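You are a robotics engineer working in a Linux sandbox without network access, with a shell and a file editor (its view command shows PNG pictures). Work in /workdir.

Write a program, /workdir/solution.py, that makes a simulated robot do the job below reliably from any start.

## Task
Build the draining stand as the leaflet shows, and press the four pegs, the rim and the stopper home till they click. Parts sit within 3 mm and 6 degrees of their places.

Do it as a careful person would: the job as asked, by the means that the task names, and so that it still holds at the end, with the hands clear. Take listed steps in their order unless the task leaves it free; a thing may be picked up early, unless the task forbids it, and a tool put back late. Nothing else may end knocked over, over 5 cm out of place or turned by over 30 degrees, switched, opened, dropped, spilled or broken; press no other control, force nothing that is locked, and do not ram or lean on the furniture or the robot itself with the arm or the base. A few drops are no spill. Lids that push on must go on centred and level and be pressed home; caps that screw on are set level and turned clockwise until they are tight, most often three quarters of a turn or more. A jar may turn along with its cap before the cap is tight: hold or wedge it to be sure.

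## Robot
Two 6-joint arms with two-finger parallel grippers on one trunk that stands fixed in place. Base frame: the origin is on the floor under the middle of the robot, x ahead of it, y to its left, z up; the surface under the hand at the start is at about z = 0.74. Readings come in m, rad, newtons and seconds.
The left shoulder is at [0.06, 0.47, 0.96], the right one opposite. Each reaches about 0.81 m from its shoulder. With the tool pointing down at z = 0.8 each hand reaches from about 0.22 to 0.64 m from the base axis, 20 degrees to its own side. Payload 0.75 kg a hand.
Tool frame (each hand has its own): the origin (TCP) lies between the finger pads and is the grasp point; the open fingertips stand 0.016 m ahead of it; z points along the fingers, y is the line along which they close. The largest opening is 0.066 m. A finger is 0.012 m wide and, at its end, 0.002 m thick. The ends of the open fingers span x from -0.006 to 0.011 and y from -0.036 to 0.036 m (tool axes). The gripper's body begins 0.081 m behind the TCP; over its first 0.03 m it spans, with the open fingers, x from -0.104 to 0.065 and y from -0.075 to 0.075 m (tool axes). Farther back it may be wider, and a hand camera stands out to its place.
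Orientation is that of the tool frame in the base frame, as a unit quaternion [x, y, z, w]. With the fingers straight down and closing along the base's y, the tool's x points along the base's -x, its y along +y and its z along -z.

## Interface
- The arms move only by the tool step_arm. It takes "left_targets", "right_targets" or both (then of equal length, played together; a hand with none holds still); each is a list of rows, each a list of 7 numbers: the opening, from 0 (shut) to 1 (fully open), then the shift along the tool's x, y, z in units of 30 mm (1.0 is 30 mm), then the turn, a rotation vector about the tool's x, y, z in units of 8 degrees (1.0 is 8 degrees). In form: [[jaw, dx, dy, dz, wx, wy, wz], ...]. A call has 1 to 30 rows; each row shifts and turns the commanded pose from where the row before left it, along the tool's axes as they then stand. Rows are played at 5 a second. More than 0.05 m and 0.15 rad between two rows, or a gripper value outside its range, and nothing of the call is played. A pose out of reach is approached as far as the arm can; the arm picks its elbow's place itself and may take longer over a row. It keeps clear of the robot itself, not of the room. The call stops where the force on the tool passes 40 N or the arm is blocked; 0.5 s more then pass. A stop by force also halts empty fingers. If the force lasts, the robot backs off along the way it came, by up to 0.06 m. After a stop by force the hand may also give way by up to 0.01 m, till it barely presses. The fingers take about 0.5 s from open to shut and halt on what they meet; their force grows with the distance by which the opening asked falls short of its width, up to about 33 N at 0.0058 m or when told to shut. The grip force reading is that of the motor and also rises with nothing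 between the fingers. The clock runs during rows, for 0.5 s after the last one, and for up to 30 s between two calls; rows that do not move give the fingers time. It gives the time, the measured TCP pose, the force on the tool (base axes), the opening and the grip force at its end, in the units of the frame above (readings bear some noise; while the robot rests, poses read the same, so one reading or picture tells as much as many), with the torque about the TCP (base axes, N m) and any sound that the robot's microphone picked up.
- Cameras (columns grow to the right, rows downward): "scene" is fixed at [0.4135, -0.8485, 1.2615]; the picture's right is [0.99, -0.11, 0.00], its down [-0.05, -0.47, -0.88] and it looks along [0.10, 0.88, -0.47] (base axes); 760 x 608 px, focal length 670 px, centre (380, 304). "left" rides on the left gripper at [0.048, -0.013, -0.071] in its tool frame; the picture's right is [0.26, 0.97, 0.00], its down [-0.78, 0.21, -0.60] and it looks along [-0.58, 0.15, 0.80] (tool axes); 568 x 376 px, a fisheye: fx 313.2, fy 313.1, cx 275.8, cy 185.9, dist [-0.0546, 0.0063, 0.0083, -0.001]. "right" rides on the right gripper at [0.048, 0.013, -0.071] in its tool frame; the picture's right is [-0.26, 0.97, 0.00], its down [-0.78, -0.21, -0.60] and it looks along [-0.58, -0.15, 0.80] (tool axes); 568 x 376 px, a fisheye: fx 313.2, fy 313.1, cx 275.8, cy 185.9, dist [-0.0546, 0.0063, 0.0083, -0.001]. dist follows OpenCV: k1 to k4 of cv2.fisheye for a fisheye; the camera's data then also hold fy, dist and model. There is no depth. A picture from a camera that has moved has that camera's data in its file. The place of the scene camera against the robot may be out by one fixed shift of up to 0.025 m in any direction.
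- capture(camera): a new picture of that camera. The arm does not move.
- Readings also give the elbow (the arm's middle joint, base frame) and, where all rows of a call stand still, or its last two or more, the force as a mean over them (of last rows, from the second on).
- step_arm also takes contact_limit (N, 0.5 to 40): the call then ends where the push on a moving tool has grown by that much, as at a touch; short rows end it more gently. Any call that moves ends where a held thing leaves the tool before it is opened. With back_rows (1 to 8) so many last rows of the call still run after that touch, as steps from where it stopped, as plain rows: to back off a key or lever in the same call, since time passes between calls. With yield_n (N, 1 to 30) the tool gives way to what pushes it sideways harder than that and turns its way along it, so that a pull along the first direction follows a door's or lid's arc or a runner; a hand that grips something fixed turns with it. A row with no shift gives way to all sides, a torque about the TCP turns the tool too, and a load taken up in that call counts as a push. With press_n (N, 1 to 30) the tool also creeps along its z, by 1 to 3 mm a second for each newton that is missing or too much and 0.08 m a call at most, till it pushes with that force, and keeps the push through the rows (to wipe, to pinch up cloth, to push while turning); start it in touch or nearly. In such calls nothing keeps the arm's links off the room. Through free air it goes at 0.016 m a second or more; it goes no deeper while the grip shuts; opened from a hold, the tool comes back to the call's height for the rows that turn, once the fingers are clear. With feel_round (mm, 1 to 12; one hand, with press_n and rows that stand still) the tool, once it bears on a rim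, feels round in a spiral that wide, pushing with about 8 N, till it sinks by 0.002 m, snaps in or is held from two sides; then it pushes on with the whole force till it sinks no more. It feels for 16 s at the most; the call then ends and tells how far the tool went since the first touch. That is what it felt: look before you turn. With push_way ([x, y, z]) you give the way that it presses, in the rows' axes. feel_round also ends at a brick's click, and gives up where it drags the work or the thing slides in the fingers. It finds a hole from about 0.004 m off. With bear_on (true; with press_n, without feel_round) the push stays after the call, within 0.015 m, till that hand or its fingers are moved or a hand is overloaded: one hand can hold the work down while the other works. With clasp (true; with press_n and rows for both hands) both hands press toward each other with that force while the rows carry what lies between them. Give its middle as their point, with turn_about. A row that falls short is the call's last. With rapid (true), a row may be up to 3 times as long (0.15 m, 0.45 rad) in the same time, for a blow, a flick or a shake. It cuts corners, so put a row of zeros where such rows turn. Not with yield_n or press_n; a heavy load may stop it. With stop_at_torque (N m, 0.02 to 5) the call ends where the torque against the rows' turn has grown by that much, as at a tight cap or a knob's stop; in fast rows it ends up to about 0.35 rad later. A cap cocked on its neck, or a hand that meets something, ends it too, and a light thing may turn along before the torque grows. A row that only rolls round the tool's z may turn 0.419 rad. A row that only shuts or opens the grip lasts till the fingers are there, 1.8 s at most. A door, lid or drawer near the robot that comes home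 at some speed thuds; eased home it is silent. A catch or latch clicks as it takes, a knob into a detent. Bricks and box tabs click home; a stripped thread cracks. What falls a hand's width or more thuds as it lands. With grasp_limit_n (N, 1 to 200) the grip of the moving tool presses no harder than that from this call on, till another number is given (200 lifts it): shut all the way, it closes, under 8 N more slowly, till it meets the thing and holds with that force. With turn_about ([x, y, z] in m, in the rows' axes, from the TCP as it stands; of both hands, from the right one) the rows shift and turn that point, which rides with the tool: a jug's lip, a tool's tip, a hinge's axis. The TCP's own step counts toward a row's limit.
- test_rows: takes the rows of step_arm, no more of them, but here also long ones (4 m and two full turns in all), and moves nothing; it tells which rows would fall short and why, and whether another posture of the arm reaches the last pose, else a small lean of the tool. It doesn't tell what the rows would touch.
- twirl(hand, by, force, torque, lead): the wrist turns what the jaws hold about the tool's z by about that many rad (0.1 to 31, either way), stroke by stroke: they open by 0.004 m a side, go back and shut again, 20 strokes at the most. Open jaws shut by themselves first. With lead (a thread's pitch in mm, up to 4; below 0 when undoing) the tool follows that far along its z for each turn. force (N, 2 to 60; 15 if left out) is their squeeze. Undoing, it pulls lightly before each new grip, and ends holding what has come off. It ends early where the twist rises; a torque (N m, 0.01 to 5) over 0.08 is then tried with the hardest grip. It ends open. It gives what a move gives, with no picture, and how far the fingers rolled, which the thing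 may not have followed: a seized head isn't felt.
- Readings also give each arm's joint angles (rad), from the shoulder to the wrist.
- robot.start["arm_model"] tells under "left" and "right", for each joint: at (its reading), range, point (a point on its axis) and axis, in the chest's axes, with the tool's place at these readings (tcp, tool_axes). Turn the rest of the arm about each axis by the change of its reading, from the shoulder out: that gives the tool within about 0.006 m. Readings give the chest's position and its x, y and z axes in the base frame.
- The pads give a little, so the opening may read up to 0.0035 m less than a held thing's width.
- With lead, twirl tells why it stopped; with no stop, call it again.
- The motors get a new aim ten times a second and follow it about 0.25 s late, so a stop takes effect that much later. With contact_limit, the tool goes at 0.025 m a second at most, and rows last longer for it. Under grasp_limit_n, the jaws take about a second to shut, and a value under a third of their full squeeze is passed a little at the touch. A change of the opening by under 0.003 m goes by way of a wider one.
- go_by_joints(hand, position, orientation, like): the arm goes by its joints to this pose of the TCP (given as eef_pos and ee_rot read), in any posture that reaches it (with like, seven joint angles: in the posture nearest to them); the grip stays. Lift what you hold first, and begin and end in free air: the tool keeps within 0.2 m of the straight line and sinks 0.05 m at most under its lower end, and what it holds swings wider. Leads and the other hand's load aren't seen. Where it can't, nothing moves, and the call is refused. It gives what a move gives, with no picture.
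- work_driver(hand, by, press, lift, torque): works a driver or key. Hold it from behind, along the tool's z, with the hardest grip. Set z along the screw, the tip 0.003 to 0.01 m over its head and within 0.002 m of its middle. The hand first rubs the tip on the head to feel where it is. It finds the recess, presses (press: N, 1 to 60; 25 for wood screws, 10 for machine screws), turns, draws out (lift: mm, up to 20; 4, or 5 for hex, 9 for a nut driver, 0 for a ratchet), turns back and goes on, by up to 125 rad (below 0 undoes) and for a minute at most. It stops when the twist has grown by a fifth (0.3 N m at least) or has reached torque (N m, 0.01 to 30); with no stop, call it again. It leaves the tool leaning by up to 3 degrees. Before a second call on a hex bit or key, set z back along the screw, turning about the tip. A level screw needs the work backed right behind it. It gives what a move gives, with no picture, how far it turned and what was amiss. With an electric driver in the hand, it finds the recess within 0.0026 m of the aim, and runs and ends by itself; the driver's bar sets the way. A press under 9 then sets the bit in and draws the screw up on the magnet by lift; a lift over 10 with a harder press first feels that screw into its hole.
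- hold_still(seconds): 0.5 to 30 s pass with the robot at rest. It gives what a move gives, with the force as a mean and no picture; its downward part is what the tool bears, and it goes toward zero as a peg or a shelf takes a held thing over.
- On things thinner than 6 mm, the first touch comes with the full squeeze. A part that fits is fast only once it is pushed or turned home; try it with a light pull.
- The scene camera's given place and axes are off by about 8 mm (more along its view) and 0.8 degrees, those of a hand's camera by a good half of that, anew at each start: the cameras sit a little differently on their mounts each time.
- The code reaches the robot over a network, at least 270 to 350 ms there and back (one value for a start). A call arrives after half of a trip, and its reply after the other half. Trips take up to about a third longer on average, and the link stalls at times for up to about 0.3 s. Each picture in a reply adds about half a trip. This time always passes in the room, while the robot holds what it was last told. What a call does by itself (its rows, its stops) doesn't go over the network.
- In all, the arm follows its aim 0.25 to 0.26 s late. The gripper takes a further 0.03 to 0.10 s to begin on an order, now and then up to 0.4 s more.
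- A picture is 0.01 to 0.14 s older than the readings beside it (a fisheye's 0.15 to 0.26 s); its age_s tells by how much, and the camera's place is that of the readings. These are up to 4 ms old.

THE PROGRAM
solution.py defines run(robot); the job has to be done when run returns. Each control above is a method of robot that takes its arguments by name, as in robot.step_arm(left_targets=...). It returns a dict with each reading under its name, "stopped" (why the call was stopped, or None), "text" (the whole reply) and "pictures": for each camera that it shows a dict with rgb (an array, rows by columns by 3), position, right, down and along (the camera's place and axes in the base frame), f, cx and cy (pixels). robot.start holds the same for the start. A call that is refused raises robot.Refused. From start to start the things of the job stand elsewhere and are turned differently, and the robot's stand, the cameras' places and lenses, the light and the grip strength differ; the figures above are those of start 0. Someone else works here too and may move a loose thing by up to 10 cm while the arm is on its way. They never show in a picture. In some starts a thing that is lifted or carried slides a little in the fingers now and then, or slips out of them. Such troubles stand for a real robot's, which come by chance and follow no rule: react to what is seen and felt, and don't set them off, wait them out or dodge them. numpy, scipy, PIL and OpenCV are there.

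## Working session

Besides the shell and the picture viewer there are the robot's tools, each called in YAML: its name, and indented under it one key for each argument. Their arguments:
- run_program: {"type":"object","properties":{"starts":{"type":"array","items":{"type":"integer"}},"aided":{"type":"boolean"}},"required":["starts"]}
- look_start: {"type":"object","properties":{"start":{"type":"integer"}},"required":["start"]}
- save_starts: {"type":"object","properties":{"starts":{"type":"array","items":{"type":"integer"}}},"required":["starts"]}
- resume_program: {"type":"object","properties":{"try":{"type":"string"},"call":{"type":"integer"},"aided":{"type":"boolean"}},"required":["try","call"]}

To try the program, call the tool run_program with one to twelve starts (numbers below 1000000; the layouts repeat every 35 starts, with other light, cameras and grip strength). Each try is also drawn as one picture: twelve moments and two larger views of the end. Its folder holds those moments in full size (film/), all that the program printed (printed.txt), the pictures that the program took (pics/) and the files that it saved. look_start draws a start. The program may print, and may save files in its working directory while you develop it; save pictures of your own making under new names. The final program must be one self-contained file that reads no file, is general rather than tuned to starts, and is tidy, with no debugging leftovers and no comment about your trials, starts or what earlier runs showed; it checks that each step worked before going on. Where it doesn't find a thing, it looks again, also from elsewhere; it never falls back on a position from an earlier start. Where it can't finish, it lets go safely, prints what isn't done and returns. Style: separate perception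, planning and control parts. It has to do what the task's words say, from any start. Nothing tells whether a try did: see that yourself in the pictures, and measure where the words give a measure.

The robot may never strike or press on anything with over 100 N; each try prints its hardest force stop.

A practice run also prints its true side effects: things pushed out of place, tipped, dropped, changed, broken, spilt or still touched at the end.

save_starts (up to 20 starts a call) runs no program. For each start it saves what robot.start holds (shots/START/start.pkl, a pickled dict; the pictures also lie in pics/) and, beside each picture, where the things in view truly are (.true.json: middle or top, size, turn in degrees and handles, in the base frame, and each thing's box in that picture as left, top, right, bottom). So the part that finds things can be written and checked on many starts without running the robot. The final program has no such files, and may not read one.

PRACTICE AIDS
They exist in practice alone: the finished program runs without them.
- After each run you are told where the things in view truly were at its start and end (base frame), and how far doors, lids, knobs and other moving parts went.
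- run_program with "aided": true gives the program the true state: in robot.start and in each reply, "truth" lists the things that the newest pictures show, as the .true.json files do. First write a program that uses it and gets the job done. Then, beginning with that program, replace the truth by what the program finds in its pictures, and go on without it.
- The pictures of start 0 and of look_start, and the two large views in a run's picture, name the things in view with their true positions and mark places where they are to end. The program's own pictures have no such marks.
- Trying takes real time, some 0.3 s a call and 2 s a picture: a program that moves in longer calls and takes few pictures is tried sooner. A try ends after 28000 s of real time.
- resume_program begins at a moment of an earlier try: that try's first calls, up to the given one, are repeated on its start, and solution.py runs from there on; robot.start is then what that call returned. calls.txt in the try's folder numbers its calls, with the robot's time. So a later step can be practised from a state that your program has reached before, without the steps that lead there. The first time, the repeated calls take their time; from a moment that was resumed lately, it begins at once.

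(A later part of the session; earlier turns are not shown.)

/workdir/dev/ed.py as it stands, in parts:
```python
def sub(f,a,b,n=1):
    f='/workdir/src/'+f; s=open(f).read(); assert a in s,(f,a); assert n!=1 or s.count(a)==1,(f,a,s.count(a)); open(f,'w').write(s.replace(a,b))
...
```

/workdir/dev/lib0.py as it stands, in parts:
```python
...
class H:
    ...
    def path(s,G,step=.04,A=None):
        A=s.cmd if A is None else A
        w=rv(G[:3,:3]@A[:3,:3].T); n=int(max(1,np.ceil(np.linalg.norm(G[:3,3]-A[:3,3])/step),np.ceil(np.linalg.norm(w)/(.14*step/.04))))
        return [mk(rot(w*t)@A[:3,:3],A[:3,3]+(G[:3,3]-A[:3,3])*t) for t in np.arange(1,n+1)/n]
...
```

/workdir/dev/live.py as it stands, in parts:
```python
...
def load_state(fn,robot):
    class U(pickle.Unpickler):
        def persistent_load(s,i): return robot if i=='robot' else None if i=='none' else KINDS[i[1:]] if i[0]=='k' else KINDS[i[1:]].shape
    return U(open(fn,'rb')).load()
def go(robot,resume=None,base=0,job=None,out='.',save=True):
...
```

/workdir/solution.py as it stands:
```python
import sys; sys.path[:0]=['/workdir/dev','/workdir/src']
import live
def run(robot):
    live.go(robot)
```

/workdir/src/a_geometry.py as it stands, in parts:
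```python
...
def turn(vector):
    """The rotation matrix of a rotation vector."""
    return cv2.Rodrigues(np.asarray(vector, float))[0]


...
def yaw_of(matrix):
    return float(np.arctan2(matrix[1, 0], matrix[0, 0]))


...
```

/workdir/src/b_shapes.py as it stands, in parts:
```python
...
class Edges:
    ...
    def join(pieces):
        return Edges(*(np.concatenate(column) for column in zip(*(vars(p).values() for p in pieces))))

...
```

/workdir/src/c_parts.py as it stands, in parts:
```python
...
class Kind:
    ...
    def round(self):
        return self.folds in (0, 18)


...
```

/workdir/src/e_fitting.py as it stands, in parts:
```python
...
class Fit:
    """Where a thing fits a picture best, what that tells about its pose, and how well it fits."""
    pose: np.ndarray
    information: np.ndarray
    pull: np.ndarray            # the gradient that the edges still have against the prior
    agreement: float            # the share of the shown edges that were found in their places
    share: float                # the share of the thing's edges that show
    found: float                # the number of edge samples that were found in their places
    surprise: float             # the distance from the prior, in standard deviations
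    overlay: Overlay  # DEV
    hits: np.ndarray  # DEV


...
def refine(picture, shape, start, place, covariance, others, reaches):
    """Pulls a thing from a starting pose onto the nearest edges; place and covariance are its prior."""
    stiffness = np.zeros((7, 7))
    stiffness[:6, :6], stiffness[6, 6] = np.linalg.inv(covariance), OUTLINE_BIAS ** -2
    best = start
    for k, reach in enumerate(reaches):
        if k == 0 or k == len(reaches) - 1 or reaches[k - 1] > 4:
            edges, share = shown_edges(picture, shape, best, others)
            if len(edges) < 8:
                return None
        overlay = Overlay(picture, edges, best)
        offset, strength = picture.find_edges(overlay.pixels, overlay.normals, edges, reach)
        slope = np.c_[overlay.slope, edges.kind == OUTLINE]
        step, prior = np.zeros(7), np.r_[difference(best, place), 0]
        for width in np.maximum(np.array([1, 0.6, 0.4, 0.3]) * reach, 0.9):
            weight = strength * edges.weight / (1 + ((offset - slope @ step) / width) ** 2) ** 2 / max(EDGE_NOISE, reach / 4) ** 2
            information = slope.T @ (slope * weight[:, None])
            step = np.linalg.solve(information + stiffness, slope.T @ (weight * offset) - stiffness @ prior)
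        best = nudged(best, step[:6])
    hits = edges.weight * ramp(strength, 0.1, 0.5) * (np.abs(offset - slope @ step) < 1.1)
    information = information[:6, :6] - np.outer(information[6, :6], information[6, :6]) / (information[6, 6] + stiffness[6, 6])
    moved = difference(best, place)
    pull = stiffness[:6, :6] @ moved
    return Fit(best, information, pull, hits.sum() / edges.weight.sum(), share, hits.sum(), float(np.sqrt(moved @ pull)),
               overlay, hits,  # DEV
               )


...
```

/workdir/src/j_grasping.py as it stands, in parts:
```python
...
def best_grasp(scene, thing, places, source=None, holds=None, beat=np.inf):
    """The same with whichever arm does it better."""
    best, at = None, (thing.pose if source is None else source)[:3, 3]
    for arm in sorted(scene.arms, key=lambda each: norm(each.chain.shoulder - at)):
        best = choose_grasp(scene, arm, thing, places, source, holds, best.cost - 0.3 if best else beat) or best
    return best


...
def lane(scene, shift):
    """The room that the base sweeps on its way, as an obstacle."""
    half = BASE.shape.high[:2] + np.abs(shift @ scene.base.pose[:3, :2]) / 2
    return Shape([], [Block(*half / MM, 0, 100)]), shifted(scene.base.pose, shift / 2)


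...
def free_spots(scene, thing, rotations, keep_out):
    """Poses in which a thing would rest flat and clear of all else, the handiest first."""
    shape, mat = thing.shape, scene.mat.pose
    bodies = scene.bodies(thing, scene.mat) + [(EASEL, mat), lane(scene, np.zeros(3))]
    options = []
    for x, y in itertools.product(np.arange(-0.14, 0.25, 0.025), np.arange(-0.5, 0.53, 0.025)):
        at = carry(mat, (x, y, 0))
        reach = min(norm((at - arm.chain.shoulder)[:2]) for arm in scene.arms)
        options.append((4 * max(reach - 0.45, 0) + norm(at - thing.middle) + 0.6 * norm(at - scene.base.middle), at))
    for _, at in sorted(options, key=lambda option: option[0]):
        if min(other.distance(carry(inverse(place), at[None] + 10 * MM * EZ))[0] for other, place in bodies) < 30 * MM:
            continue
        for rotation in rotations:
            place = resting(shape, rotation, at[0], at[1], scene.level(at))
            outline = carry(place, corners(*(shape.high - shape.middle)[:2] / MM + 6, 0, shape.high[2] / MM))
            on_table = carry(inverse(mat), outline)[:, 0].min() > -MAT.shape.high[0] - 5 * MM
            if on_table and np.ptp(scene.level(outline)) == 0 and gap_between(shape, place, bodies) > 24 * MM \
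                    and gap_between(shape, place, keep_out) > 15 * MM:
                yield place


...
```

```bash
cd /workdir; cat src/l_job.py; cat dev/rec.py dev/vis.py dev/ed.py
```

```text
from k_control import *  # DEV
# ======================================================================================
# Control: both hands together.
# ======================================================================================

# Where the camera looks from and to in the survey, for the left hand; the right one mirrors it.
SURVEY = [((0.36, 0.17, 1.10), (0.54, 0.04)), ((0.43, 0.25, 1.05), (0.53, 0.06)), ((0.26, 0.13, 1.06), (0.40, 0.03)),
          ((0.27, 0.31, 1.06), (0.42, 0.28)), ((0.46, 0.34, 1.07), (0.66, 0.30)), ((0.48, 0.56, 1.05), (0.60, 0.42)),
          ((0.27, 0.50, 1.06), (0.43, 0.49)), ((0.38, 0.60, 1.05), (0.39, 0.42))]


class Crew:
    """Both hands: keeps them out of each other's way and looks through their cameras."""

    def __init__(self, robot):
        self.scene = Scene(robot.start)
        self.hands = {arm: Hand(robot, self.scene, arm) for arm in self.scene.arms}

    def park(self, arm):
        self.hands[arm].travel(arm.solve(pose((0.27, 0.46 * arm.side, 1.02), DOWNWARD)))

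    def go(self, arm, goal, gap=None, then=()):
        """Takes an arm to a posture; the other one makes way if it is near that or the postures to come."""
        scene, other = self.scene, self.scene.other(arm)
        room = Room(scene, arm, max(arm.gap, gap or 0))
        near = Room(scene, arm, OPENING)
        near.obstacles, near.floor = arm_body(other), 0
        if near.clearance(np.array([goal, *then])).min() < 18 * MM or route(room, goal) is None:
            self.park(other)
        self.hands[arm].travel(goal, gap)

    def look(self, arm, first=()):
        """Takes a picture and learns from it; the things given first are fitted after the surer ones."""
        view = self.hands[arm].snap()
        known = self.scene.known(*first)
        view.fits = self.scene.observe(view, known + list(first))
        return view

    def watch(self, arm, points, own=(), then=()):
        """Brings an idle arm's camera to where it sees some points, clear of the other arm's postures to come."""
        scene, worker = self.scene, self.scene.other(arm)
        beside = [worker.camera()[:3, 3]] if scene.held(worker) else []
        keep_off = [body for joints in then for body in arm_body(worker, joints)]
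        now = view_worth(scene, arm, arm.joints, points, own, beside)
        if now > 0.6:
            return
        for seed in range(3):
            goal, worth = vantage(scene, arm, points, own, beside, keep_off, seed)
            hook('say', f'   watch {now:.2f} -> {worth:.2f}')  # DEV
            if worth < 1.35 * now + 0.02:
                return
            if route(Room(scene, arm, OPENING), goal) is not None:
                return self.hands[arm].travel(goal, OPENING)

    def survey(self):
        """Looks over the whole table with both cameras."""
        views = []
        for arm in self.scene.arms:
            self.park(self.scene.other(arm))
            for eye, target in SURVEY:
                mirror = np.array([1, arm.side, 1])
                self.hands[arm].travel(looking(arm, eye * mirror, np.r_[target, MAT_TOP] * mirror), OPENING)
                views.append(self.hands[arm].snap())
        return views


def seen(view, thing):
    return convincing(thing, view.fits.get(thing))


def miss(part, place):
    """How far a part's feet are beside their places, how far it is above them, and how much it leans."""
    feet = np.array(part.kind.feet) * MM
    if part.pose[:3, 2] @ place[:3, 2] < 0 and part.kind is SLEEVE:
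        place = place @ ends(SLEEVE)[1]
    if part.pose[2, 2] < 0 and part.kind is SLEEVE:
        feet = feet + EZ * part.shape.high[2]
    offsets = min((carry(part.pose, feet) - carry(place, feet)[::way] for way in (1, -1)), key=norm)
    return np.linalg.norm(offsets[:, :2], axis=1).max(), offsets[:, 2].max(), angle_between(part.pose[:3, 2], place[:3, 2])


# ======================================================================================
# The job.
# ======================================================================================


class Builder:
    def __init__(self, robot):
        self.crew = Crew(robot)
        self.scene, self.hands = self.crew.scene, self.crew.hands

    def take_stock(self):
        scene = self.scene
        views = self.crew.survey()
        agreement = calibrate(scene, views)
        for thing in (scene.bar, *scene.rails, scene.sleeve, scene.rim, scene.grid, scene.stopper):
            find_loose(scene, thing, views)
        for view in views:
            scene.observe(view)
        scene.surveyed = True
        hook('say', f'stock {agreement:.2f} missing {[t.kind.name for t in scene.things if not t.found]}')  # DEV

    def pick(self, thing, grasp):
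        """Closes a hand on a thing."""
        arm, hand = grasp.arm, self.hands[grasp.arm]
        hook('say', f' pick {thing.kind.name} {arm.name} cost {grasp.cost:.1f} {grasp.hold.point} lean {angle_between((thing.pose @ grasp.tool)[:3, 2], -EZ) / DEG:.0f} gap {grasp.gap * 1e3:.0f}')  # DEV
        tool = thing.pose @ grasp.tool
        self.crew.go(arm, arm.solve(shifted(tool, HOVER * EZ)), OPENING, [arm.solve(tool)])
        view = self.crew.look(arm, [thing])
        if not seen(view, thing):
            raise Setback(f"the {thing.kind.name} is not where it was")
        hand.glide(shifted(thing.pose @ grasp.tool, 24 * MM * EZ), gap=grasp.gap)
        hand.glide(shifted(thing.pose @ grasp.tool, 9 * MM * EZ), 8 * MM)
        hand.settle(thing.pose @ grasp.tool, 1.3 * MM)
        hand.grip(0)
        hook('say', f'   gripped {arm.gap * 1e3:.1f} of {grasp.hold.width} F {hand.reply[arm.name + "_grasp_force"]}')  # DEV
        if not grasp.width - 4.5 * MM < arm.gap < grasp.width + 2.5 * MM:
            raise Setback(f"the grip on the {thing.kind.name} is {arm.gap / MM:.0f} mm wide")

    def lift(self, thing, grasp):
        arm = grasp.arm
        self.pick(thing, grasp)
        thing.attach(arm)
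        pinch = carry(thing.unknown.value, np.array(grasp.hold.point) * MM)
        thing.unknown.value = shifted(thing.unknown.value, -pinch[1] * EY)
        thing.loosen(scatter(0.8 * MM, 1.5 * DEG), carry(arm.tool(), pinch))
        self.hands[arm].rise(35 * MM)
        view = self.crew.look(arm, [thing])
        hook('held', self, thing, grasp, view)  # DEV

    def let_go(self, thing, grasp):
        hand = self.hands[grasp.arm]
        hand.relax()
        if thing.holder:
            thing.detach()
        hand.grip(release_gap(grasp.width))
        hand.rise(HOVER)

    def set_down(self, thing, grasp, place):
        arm, hand = grasp.arm, self.hands[grasp.arm]
        place = choose_placing(self.scene, thing, place[None], grasp.width)
        if place is None:
            raise Setback(f"the {thing.kind.name} cannot be put down as it is held")
        tool = place @ inverse(thing.unknown.value)
        self.crew.go(arm, arm.solve(shifted(tool, 35 * MM * EZ)), then=[arm.solve(tool)])
        thing.loosen(scatter(1 * MM, 2 * DEG), arm.tool()[:3, 3])
        self.crew.look(arm, [thing])
        tool = place @ inverse(thing.unknown.value)
        hand.glide(shifted(tool, 7 * MM * EZ))
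        hand.glide(tool, force=-2 * EZ)
        self.let_go(thing, grasp)
        thing.expect(place, thing.play(lying_flat(2.5 * MM, 3 * DEG, 0.3 * MM, 0.3 * DEG), place=place), self.scene.mat)
        hand.grip(OPENING)
        self.crew.look(arm, [thing])

    def put_aside(self, thing, keep_out=(), onward=None):
        _, grasp, place = plan_staging(self.scene, thing, keep_out, onward)
        if grasp is None:
            raise Setback(f"there is no way to put the {thing.kind.name} aside")
        hook('say', f' aside {thing.kind.name} to {place[:3, 3] * 1e3} yaw {yaw_of(place) / DEG:.0f}')  # DEV
        self.lift(thing, grasp)
        self.set_down(thing, grasp, place)

    def haul(self, shift):
        """Slides the base by a wall that faces the way it is to go."""
        scene, base = self.scene, self.scene.base
        facing = [unit(base.pose[:3, :3] @ np.multiply(hold.point, (1, 1, 0))) @ unit(shift) for hold in WALL_HOLDS]
        holds = [replace(hold, cost=0.5 * (1 - way)) for hold, way in zip(WALL_HOLDS, facing) if abs(way) > 0.7]
        grasp = best_grasp(scene, base, shifted(base.pose, shift)[None], holds=holds)
        if grasp is None:
            raise Setback("no hand can slide the base")
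        arm, hand = grasp.arm, self.hands[grasp.arm]
        self.pick(base, grasp)
        start = arm.tool()
        hand.glide(shifted(start, 0.1 * shift + 2.5 * MM * EZ), 5 * MM)
        hand.glide(shifted(start, shift + 2.5 * MM * EZ), 8 * MM)
        hand.glide(shifted(start, shift), force=0 * EZ)
        scene.shake(scene.stand(), lying_flat(4 * MM, 3 * DEG, 0, 0), pose((arm.tool()[:3, 3] - start[:3, 3]) * (1, 1, 0)))
        self.let_go(base, grasp)
        hand.rise(HOVER, OPENING)
        view = self.crew.look(arm, [base])
        hook('say', f'   hauled {seen(view, base)} {base.pose[:3, 3] * 1e3} {yaw_of(base.pose) / DEG:.1f}')  # DEV

    def bring_base(self, steps):
        scene = self.scene
        shift = choose_shift(scene, steps)
        hook('say', f'base shift {shift * 1e3}')  # DEV
        for thing in scene.known(scene.mat, scene.hoop_holder, scene.peg_holder, *scene.stand()) if norm(shift) else ():
            if gap_between(thing.shape, thing.pose, [lane(scene, shift)]) < 5 * MM:
                self.put_aside(thing, [lane(scene, shift)])
        for leg in (shift * EX, shift * EY):
            if norm(leg):
                self.haul(leg)

    def insert(self, part, grasp, seat_place):
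        scene, kind, arm, hand = self.scene, part.kind, grasp.arm, self.hands[grasp.arm]
        base, idle = scene.base, scene.other(grasp.arm)
        place = choose_placing(scene, part, shifted(base.pose @ seat_place, kind.drop * MM * EZ)[None], grasp.width)
        if place is None:
            raise Setback(f"the {kind.name} cannot be put in as it is held")
        local = inverse(base.pose) @ shifted(place, -kind.drop * MM * EZ)

        def tool_at(height):
            return shifted(base.pose @ local, height * MM * EZ) @ inverse(part.unknown.value)

        def report(tag):  # DEV
            m = miss(part, base.pose @ local); hook('say', f'   {tag}: miss {m[0] * 1e3:.2f} h {m[1] * 1e3:.1f} tilt {m[2] / DEG:.1f} F {np.array(hand.reply[arm.name + "_contact_force"])} gap {arm.gap * 1e3:.1f} clicks {hand.clicks}')  # DEV

        then = [arm.solve(tool_at(height)) for height in (kind.drop, 55)]
        self.crew.go(arm, arm.solve(tool_at(kind.entry + 16)), then=then)
        feet = carry(base.pose @ seat_place, np.array(kind.feet) * MM) + (kind.entry + 3) * MM * EZ
        ring = np.array([(0, 0, 0), (9, 0, 6), (-9, 0, 6), (0, 9, 6), (0, -9, 6)]) * MM
        self.crew.watch(idle, (feet[:, None] + ring).reshape(-1, 3), [part], then)
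        part.loosen(scatter(1 * MM, 2 * DEG), arm.tool()[:3, 3])
        views = [self.crew.look(each, [part]) for each in (arm, idle)]
        report(f'over {[round(v.fits[part].agreement, 2) if part in v.fits else None for v in views]}')  # DEV
        if not any(seen(view, part) for view in views):
            raise Setback(f"the {kind.name} is not seen in the hand")
        hand.glide(tool_at(kind.entry + 7))
        report('down')  # DEV
        views = [self.crew.look(each, [part]) for each in (arm, idle)]
        report('look')  # DEV
        for height in (4, 3, 2.5, 2):
            hand.glide(tool_at(kind.entry + height))
            report('align')  # DEV
            if miss(part, base.pose @ local)[0] < 0.6 * MM:
                break
        hand.glide(tool_at(max(kind.entry - 4, kind.drop)), 3 * MM, force=-1 * EZ)
        report('enter')  # DEV
        if not kind.drop:
            hand.glide(tool_at(0), 4 * MM, force=-4 * EZ)
            report('home')  # DEV
        clicks = hand.clicks
        for force in (10, 17, 24, 30) if kind.clicks else ():
            hand.glide(tool_at(0), force=-force * EZ)
            report(f'press {force}')  # DEV
            if hand.clicks > clicks:
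                break
        self.let_go(part, grasp)
        scene.shake(scene.stand(), lying_flat(1 * MM, 0.4 * DEG, 0, 0))
        part.unknown.value = shifted(part.pose, -kind.drop * MM * EZ)
        part.loosen(scatter((1 * MM, 1 * MM, 2.5 * MM), 2 * DEG))
        hand.grip(OPENING)
        views = [self.crew.look(each, [part]) for each in (idle, arm)]
        report(f'left {[round(v.fits[part].agreement, 2) if part in v.fits else None for v in views]} rel {(inverse(base.pose) @ part.pose)[:3, 3] * 1e3}')  # DEV
        part.seat = seat_place

    def mount(self, part, seat_place):
        scene = self.scene
        hook('checkpoint', self, part)  # DEV
        place = shifted(scene.base.pose @ seat_place, part.kind.drop * MM * EZ)
        grasp = best_grasp(scene, part, place[None])
        if grasp is None or grasp.cost > 2.5:
            self.put_aside(part, onward=place)
            grasp = best_grasp(scene, part, place[None])
        self.lift(part, grasp)
        self.insert(part, grasp, seat_place)

    def build(self):
        scene = self.scene
        if not scene.surveyed:
            self.take_stock()
            hook('checkpoint', self, None)  # DEV
        left, right = [scene.left], [scene.right]
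        rails = sorted(scene.rails, key=lambda rail: norm(rail.middle - scene.base.middle))
        phases = [[(left, part, place) for part, place in zip(rails + scene.hoops, RAIL_SEATS + HOOP_SEATS)],
                  [(right, scene.grid, GRID_SEAT), (right, scene.sleeve, SLEEVE_SEAT), (right, scene.rim, RIM_SEAT), (right, scene.stopper, STOPPER_SEAT)],
                  [(scene.arms, scene.bar, BAR_SEAT)] + [(right, part, place) for part, place in zip(scene.pegs, PEG_SEATS)]]
        for phase in phases:
            if all(part.seat is None for _, part, _ in phase):
                self.bring_base([(arms, part.kind, place) for arms, part, place in phase])
            for _, part, place in phase:
                if part.seat is None:
                    self.mount(part, place)
        for arm in scene.arms:
            self.crew.park(arm)


def run(robot):
    Builder(robot).build()
import pickle,cv2,numpy as np,os
class Rec:
    """wraps the robot, logs every reply (pictures as png bytes)"""
    def __init__(s,robot,name='log.pkl'):
        s.r=robot; s.Refused=robot.Refused; s.start=robot.start; s.f=open(name,'wb'); s.n=0; s.put('start',{},robot.start)
    def put(s,name,kw,rep):
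        rep=dict(rep)
        if rep.get('pictures'): rep['pictures']={k:dict(v,rgb=cv2.imencode('.png',np.asarray(v['rgb']),[cv2.IMWRITE_PNG_COMPRESSION,1])[1]) for k,v in rep['pictures'].items()}
        pickle.dump((name,kw,rep),s.f); s.f.flush()
    def __getattr__(s,name):
        if name.startswith('__'): raise AttributeError(name)
        def call(**kw):
            s.n+=1
            try: rep=getattr(s.r,name)(**kw)
            except s.Refused as e: pickle.dump((name,kw,{'refused':str(e)}),s.f); raise
            s.put(name,kw,rep); return rep
        return call
def read(path):
    f=open(path,'rb'); out=[]
    while True:
        try: out.append(pickle.load(f))
        except EOFError: return out
def unpack(rep):
    rep=dict(rep)
    if rep.get('pictures'): rep['pictures']={k:dict(v,rgb=cv2.imdecode(v['rgb'],1)) for k,v in rep['pictures'].items()}
    return rep
class End(BaseException): pass
class Replay:
    class Refused(Exception): pass
    def __init__(s,path,upto=None):
        s.log=read(path); s.start=unpack(s.log[0][2]); s.n=0; s.upto=upto or len(s.log)-1
    def __getattr__(s,name):
        if name.startswith('__'): raise AttributeError(name)
        def call(**kw):
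            if s.n>=s.upto: raise End()
            s.n+=1; nm,k,rep=s.log[s.n]
            if nm!=name: print('replay diverged at',s.n,nm,name); raise End()
            if 'refused' in rep: raise s.Refused(rep['refused'])
            return unpack(rep)
        return call
import sys; sys.path[:0]=['/workdir/src','/workdir/dev']
import pickle,time,glob,os
import importlib
globals().update({k:v for k,v in vars(importlib.import_module(os.path.basename(sorted(glob.glob('/workdir/src/[a-z]_*.py'))[-1])[:-3])).items() if not k.startswith('__')})
from sheet import sheet
from plot import plot
np.set_printoptions(precision=2,suppress=True,linewidth=200)
def load(run):
    log=pickle.load(open(f'/workdir/runs/{run}/log.pkl','rb')); return [e for e in log if e[0]=='pic']
def start_of(s): return pickle.load(open(f'/workdir/shots/{s%35}/start.pkl','rb'))
def draw(p,fits,s=1,text='',names=True):
    im=cv2.resize(np.ascontiguousarray(p.rgb[:,:,::-1]).astype(np.uint8),None,fx=s,fy=s,interpolation=cv2.INTER_CUBIC)
    cv2.drawContours(im,cv2.findContours(cv2.resize(p.blocked,None,fx=s,fy=s,interpolation=0),cv2.RETR_LIST,1)[0],-1,(120,60,60))
    for t,f in fits.items():
        for u,h in zip(f.overlay.pixels,f.hits):
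            cv2.circle(im,tuple(np.rint(((u+.5)*s-.5)*8).astype(int)),int(2+2*s),(0,255,255) if h>.05 else (0,0,255),-1,cv2.LINE_AA,3)
        if names: cv2.putText(im,f'{f.agreement:.2f}',tuple((f.overlay.pixels.mean(0)*s).astype(int)),0,.4,(255,0,255) if convincing(t,f) else (0,0,255),1)
    cv2.putText(im,text,(4,im.shape[0]-6),0,.5,(0,0,255),1)
    return im
def sub(f,a,b,n=1):
    f='/workdir/src/'+f; s=open(f).read(); assert a in s,(f,a); assert n!=1 or s.count(a)==1,(f,a,s.count(a)); open(f,'w').write(s.replace(a,b))
def between(f,a,b,new):
    f='/workdir/src/'+f; s=open(f).read(); i=s.index(a); k=s.index(b,i+1) if b else len(s); open(f,'w').write(s[:i]+new+s[k:])
```

View /workdir/start0/pics/000_scene.png

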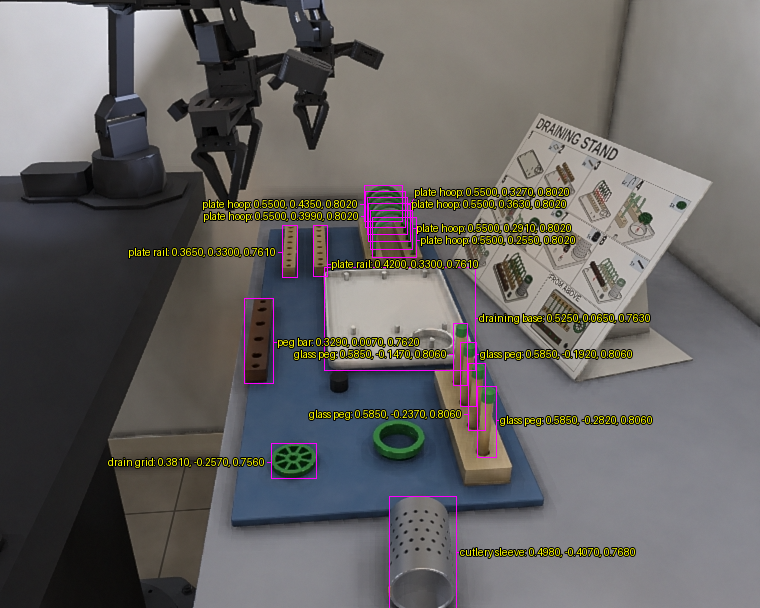

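run_program:
  starts: [8]

```text
start 8: the program ran to its end; ended at 72 s after 34 calls; force stops 0; side effects: none; picture: runs/010_start8/film.png
truly, at the start (base frame, m): draining base middle [0.525, 0.015, 0.763], turned -90.0 degrees; plate rail middle [0.365, 0.28, 0.761], turned -90.0 degrees; plate rail middle [0.42, 0.28, 0.761], turned -90.0 degrees; peg bar middle [0.37, 0.015, 0.762], turned -90.0 degrees; plate hoop middle [0.55, 0.385, 0.802], turned -90.0 degrees; plate hoop middle [0.55, 0.349, 0.802], turned -90.0 degrees; plate hoop middle [0.55, 0.313, 0.802], turned -90.0 degrees; plate hoop middle [0.55, 0.277, 0.802], turned -90.0 degrees; plate hoop middle [0.55, 0.241, 0.802], turned -90.0 degrees; plate hoop middle [0.55, 0.205, 0.802], turned -90.0 degrees; drain grid middle [0.398, -0.308, 0.756], turned 3.0 degrees; cutlery sleeve middle [0.481, -0.283, 0.794], turned 14.0 degrees; glass peg middle [0.585, -0.197, 0.806], turned -90.0 degrees; glass peg middle [0.585, -0.242, 0.806], turned -90.0 degrees; glass peg middle [0.585, -0.287, 0.806], turned -90.0 degrees; glass peg middle [0.585, -0.332, 0.806], turned -90.0 degrees
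truly, at the end (base frame, m): draining base middle [0.525, 0.015, 0.763], turned -90.0 degrees; plate rail middle [0.365, 0.28, 0.761], turned -90.0 degrees; plate rail middle [0.42, 0.28, 0.761], turned -90.0 degrees; peg bar middle [0.37, 0.015, 0.762], turned -90.0 degrees; plate hoop middle [0.55, 0.385, 0.802], turned -90.0 degrees; plate hoop middle [0.55, 0.349, 0.802], turned -90.0 degrees; plate hoop middle [0.55, 0.313, 0.802], turned -90.0 degrees; plate hoop middle [0.55, 0.277, 0.802], turned -90.0 degrees; plate hoop middle [0.55, 0.241, 0.802], turned -90.0 degrees; plate hoop middle [0.55, 0.205, 0.802], turned -90.0 degrees; drain grid middle [0.398, -0.308, 0.756], turned 3.0 degrees; cutlery sleeve middle [0.481, -0.283, 0.794], turned 14.0 degrees; glass peg middle [0.585, -0.197, 0.806], turned -90.0 degrees; glass peg middle [0.585, -0.242, 0.806], turned -90.0 degrees; glass peg middle [0.585, -0.287, 0.806], turned -90.0 degrees; glass peg middle [0.585, -0.332, 0.806], turned -90.0 degrees
CRASH 34 ^^^^^^^^^^^
  File "/workdir/src/l_job.py", line 159, in put_aside
    raise Setback(f"there is no way to put the {thing.kind.name} aside")
k_control.Setback: there is no way to put the peg bar aside
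```

```bash
cd /workdir; cat runs/010_start8/say.txt; ls runs/010_start8; cat dev/p2.py
```

```text
34    found peg bar 0.88 [369.95  14.2  761.68]
34    found rail 0.95 [421.65 280.33 760.61]
34    found rail 0.94 [366.3  280.9  760.79]
34    found sleeve 0.78 [ 478.36 -285.21  793.97]
34    found rim 0.78 [ 470.92 -412.17  748.1 ]
34    found grid 0.75 [ 395.36 -308.91  755.56]
34    found stopper 0.83 [ 398.82 -248.5   761.92]
34 stock 0.70 missing []
34 == checkpoint  real 73 cpu 22
34 base shift [-100.13    0.      0.  ]
Traceback (most recent call last):
  File "/workdir/dev/live.py", line 30, in go
    try: (job or Builder.build)(B)
         ~~~~~~~~~~~~~~~~~~~~~~^^^
  File "/workdir/src/l_job.py", line 271, in build
    self.bring_base([(arms, part.kind, place) for arms, part, place in phase])
    ~~~~~~~~~~~~~~~^^^^^^^^^^^^^^^^^^^^^^^^^^^^^^^^^^^^^^^^^^^^^^^^^^^^^^^^^^^
  File "/workdir/src/l_job.py", line 190, in bring_base
    self.put_aside(thing, [lane(scene, shift)])
    ~~~~~~~~~~~~~~^^^^^^^^^^^^^^^^^^^^^^^^^^^^^
  File "/workdir/src/l_job.py", line 159, in put_aside
    raise Setback(f"there is no way to put the {thing.kind.name} aside")
k_control.Setback: there is no way to put the peg bar aside

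34 == checkpoint  real 74 cpu 24
calls.txt
cp0034.pkl
film
film.png
log.pkl
ov
pics
printed.txt
say.txt
solution.py
from t3 import *
for s in sys.argv[1:]:
    S,V,truth=survey_views(f'009_start{s}'); calibrate(S,V)
    for t in[S.bar,*S.rails,S.sleeve,S.rim,S.grid,S.stopper]: find_loose(S,t,V)
    S.surveyed=True; t0=time.time()
    sh=choose_shift(S,[([S.left],k,p) for k,p in zip([RAIL]*2+[HOOP]*6,RAIL_SEATS+HOOP_SEATS)]); print(s,sh,time.time()-t0)
    for t in S.known(S.mat,S.base):
        if gap_between(t.shape,t.pose,[lane(S,sh)])<.005:
            c,g,p=plan_staging(S,t,[lane(S,sh)]); print(t.kind.name,c,g and g.arm.name,g and p[:3,3],time.time()-t0)
    g=best_grasp(S,S.base,shifted(S.base.pose,sh)[None],holds=WALL_HOLDS[:2]); print(g.cost,g.arm.name,g.hold,time.time()-t0)
    a=g.arm; r=route(Room(S,a),a.solve(shifted(S.base.pose@g.tool,HOVER*EZ))); print(len(r),time.time()-t0)
    print(vantage(S,S.right,S.base.middle[None]),time.time()-t0)
```

```bash
cd /workdir/dev; cat > cp.py <<'E'
from live import *
def load_cp(run,n=None):
    d=glob.glob(f'/workdir/runs/{run}*')[0]; f=sorted(glob.glob(d+'/cp*.pkl'))[-1] if n is None else f'{d}/cp{n:04d}.pkl'
    return load_state(f,None)
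E
cat > q1.py <<'E'
from cp import *
B=load_cp('010'); S=B.scene
sh=np.array([-.1,0,0]); t=S.bar
rest=UPRIGHT
yaws=np.arange(0,180,30)*DEG
t0=time.time()
sp=list(free_spots(S,t,[turn(EZ*y)@rest for y in yaws],[lane(S,sh)])); print(len(sp),time.time()-t0)
for p in sp[:90:3]:
    g=best_grasp(S,t,p[None]); print(p[:3,3],round(yaw_of(p)/DEG),g and (g.arm.name,round(g.cost,2)))
print(best_grasp(S,t,np.zeros((0,4,4))))
E
python3 q1.py
```

```text
0 0.560988187789917
Grasp(arm=<g_scene.Arm object at 0x7f99516c9fd0>, hold=Hold(point=(0, 0, 11), width=28, depth=5, cost=0.0, facing=0.0), tool=array([[ 1.  , -0.  , -0.  , -0.  ],
       [-0.  , -1.  ,  0.  ,  0.  ],
       [-0.  ,  0.  , -1.  ,  0.02],
       [ 0.  ,  0.  ,  0.  ,  1.  ]]), gap=0.045, cost=np.float64(0.021398619166645802))
```

```bash
cd /workdir/dev; python3 - <<'E'
from ed import *
sub('j_grasping.py',"0, shape.high[2] / MM))","0, shape.high[2] / MM) * MM)")
E
cat > /workdir/mk.py <<'E'
"""mk.py            -> dev stub for a whole run
mk.py RUN CALL [job] -> dev stub that resumes from a checkpoint
mk.py final      -> the self-contained program"""
import sys,glob,re
a=sys.argv[1:]
if a[:1]==['final']:
    text='\n\n'.join(''.join(l for l in open(f) if not l.rstrip().endswith('# DEV')).strip('\n')+'\n' for f in sorted(glob.glob('/workdir/src/[a-z]_*.py')))
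    text=re.sub(r'\n{4,}','\n\n\n',text)
    text=text.replace('surprise: float','surprise: float').replace('float(np.sqrt(moved @ pull)),\n               )','float(np.sqrt(moved @ pull)))')
    open(a[1] if len(a)>1 else '/workdir/solution.py','w').write(text)
else:
    args=''
    if a:
        d=glob.glob(f'/workdir/runs/{a[0]}*')[0]; args=f", resume='{d}/cp{int(a[1]):04d}.pkl', base={a[1]}"
        if len(a)>2: args+=f", job=__import__('jobs').{a[2]}"
    open('/workdir/solution.py','w').write(f"import sys; sys.path[:0]=['/workdir/dev','/workdir/src']\nimport live\ndef run(robot):\n    live.go(robot{args})\n")
E
python3 q1.py | head -40; cd ..; python3 mk.py 010 34; head -c 600 runs/010_start8/calls.txt; tail -3 runs/010_start8/calls.txt
```

```text
379 0.7851762771606445
[0.44 0.44 0.74] 0 ('left', np.float64(0.02))
[0.51 0.44 0.74] 0 ('left', np.float64(0.75))
[0.49 0.47 0.74] 0 ('left', np.float64(0.02))
[0.44 0.49 0.74] 30 ('left', np.float64(0.02))
[0.46 0.49 0.74] 30 ('left', np.float64(0.02))
[0.49 0.49 0.74] 30 ('left', np.float64(0.02))
[0.51 0.49 0.74] 30 ('left', np.float64(0.02))
[0.44 0.52 0.74] 30 ('left', np.float64(0.02))
[0.46 0.52 0.74] 30 ('left', np.float64(0.02))
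[ 0.44 -0.48  0.74] 150 ('right', np.float64(0.11))
[0.49 0.52 0.74] 0 ('left', np.float64(0.02))
[ 0.49 -0.48  0.74] 0 ('right', np.float64(0.11))
[0.51 0.52 0.74] 0 ('left', np.float64(0.02))
[0.44 0.54 0.74] 0 ('left', np.float64(0.02))
[0.44 0.54 0.74] 90 ('left', np.float64(0.02))
[0.41 0.54 0.74] 60 ('left', np.float64(0.02))
[0.46 0.54 0.74] 0 ('left', np.float64(0.02))
[0.46 0.54 0.74] 90 ('left', np.float64(0.02))
[0.39 0.54 0.74] 60 ('left', np.float64(0.02))
[ 0.52 -0.48  0.74] 0 ('right', np.float64(0.07))
[0.49 0.54 0.74] 30 ('left', np.float64(0.02))
[0.49 0.54 0.74] 120 ('left', np.float64(0.02))
[0.34 0.54 0.74] 90 ('left', np.float64(0.05))
[0.51 0.54 0.74] 30 ('left', np.float64(0.02))
[0.51 0.54 0.74] 120 ('left', np.float64(0.02))
[0.54 0.49 0.74] 30 ('left', np.float64(0.02))
[0.56 0.44 0.74] 0 ('left', np.float64(2.74))
[0.54 0.52 0.74] 150 ('left', np.float64(0.02))
[0.56 0.47 0.74] 0 ('left', np.float64(1.07))
[0.54 0.54 0.74] 30 ('left', np.float64(0.02))
Grasp(arm=<g_scene.Arm object at 0x7fd9e2ad1e80>, hold=Hold(point=(0, 0, 11), width=28, depth=5, cost=0.0, facing=0.0), tool=array([[ 1.  , -0.  , -0.  , -0.  ],
       [-0.  , -1.  ,  0.  ,  0.  ],
       [-0.  ,  0.  , -1.  ,  0.02],
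       [ 0.  ,  0.  ,  0.  ,  1.  ]]), gap=0.045, cost=np.float64(0.021398619166645802))
1 3.5 s step_arm
2 6.9 s step_arm
3 7.3 s capture
4 10.5 s step_arm
5 10.8 s capture
6 14.1 s step_arm
7 14.6 s capture
8 17.7 s step_arm
9 18.1 s capture
10 21.2 s step_arm
11 21.6 s capture
12 25.3 s step_arm
13 25.7 s capture
14 29.1 s step_arm
15 29.5 s capture
16 34.0 s step_arm
17 34.4 s capture
18 40.0 s step_arm
19 43.9 s step_arm
20 44.2 s capture
21 47.4 s step_arm
22 47.9 s capture
23 51.2 s step_arm
24 51.6 s capture
25 54.7 s step_arm
26 55.1 s capture
27 58.4 s step_arm
28 58.8 s capture
29 62.6 s step_arm
30 63.0 s capture
31 66.4 s step_arm
32 66.9 s capture
33 71.6 s step_arm
32 66.9 s capture
33 71.6 s step_arm
34 72.1 s capture
```

resume_program:
  try: "010_start8"
  call: 34

```text
start 8: the program ran to its end; ended at 974 s after 426 calls; force stops 0; side effects: none; picture: runs/011_start8/film.png
truly, at the start (base frame, m): draining base middle [0.525, 0.015, 0.763], turned -90.0 degrees; plate rail middle [0.365, 0.28, 0.761], turned -90.0 degrees; plate rail middle [0.42, 0.28, 0.761], turned -90.0 degrees; peg bar middle [0.37, 0.015, 0.762], turned -90.0 degrees; plate hoop middle [0.55, 0.385, 0.802], turned -90.0 degrees; plate hoop middle [0.55, 0.349, 0.802], turned -90.0 degrees; plate hoop middle [0.55, 0.313, 0.802], turned -90.0 degrees; plate hoop middle [0.55, 0.277, 0.802], turned -90.0 degrees; plate hoop middle [0.55, 0.241, 0.802], turned -90.0 degrees; plate hoop middle [0.55, 0.205, 0.802], turned -90.0 degrees; drain grid middle [0.398, -0.308, 0.756], turned 3.0 degrees; cutlery sleeve middle [0.481, -0.283, 0.794], turned 14.0 degrees; glass peg middle [0.585, -0.197, 0.806], turned -90.0 degrees; glass peg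 middle [0.585, -0.242, 0.806], turned -90.0 degrees; glass peg middle [0.585, -0.287, 0.806], turned -90.0 degrees; glass peg middle [0.585, -0.332, 0.806], turned -90.0 degrees
truly, at the end (base frame, m): draining base middle [0.428, 0.021, 0.763], turned -89.0 degrees; plate rail middle [0.429, 0.055, 0.769], turned -89.0 degrees; plate rail middle [0.499, 0.056, 0.769], turned 91.0 degrees; peg bar middle [0.366, 0.054, 0.77], turned -89.0 degrees; plate hoop middle [0.463, 0.125, 0.806], turned -89.0 degrees; plate hoop middle [0.463, 0.097, 0.806], turned -89.0 degrees; plate hoop middle [0.464, 0.069, 0.806], turned -89.0 degrees; plate hoop middle [0.465, 0.042, 0.806], turned -88.0 degrees; plate hoop middle [0.465, 0.014, 0.806], turned -89.0 degrees; plate hoop middle [0.466, -0.014, 0.806], turned -89.0 degrees; cutlery sleeve middle [0.475, -0.082, 0.802], turned 118.0 degrees; glass peg middle [0.437, 0.185, 0.759], turned -81.0 degrees; glass peg middle [0.584, -0.243, 0.806], turned -90.0 degrees; glass peg middle [0.584, -0.288, 0.806], turned -90.0 degrees; glass peg middle [0.585, -0.333, 0.806], turned -90.0 degrees; sleeve rim middle [0.475, -0.082, 0.846], turned 17.0 degrees
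CRASH 460 .name} arm was stopped: {self.reply['stopped']}")
k_control.Setback: the right arm was stopped: stopped in row 9 (right hand): the held thing left the tool; the commanded pose is now the measured one
```

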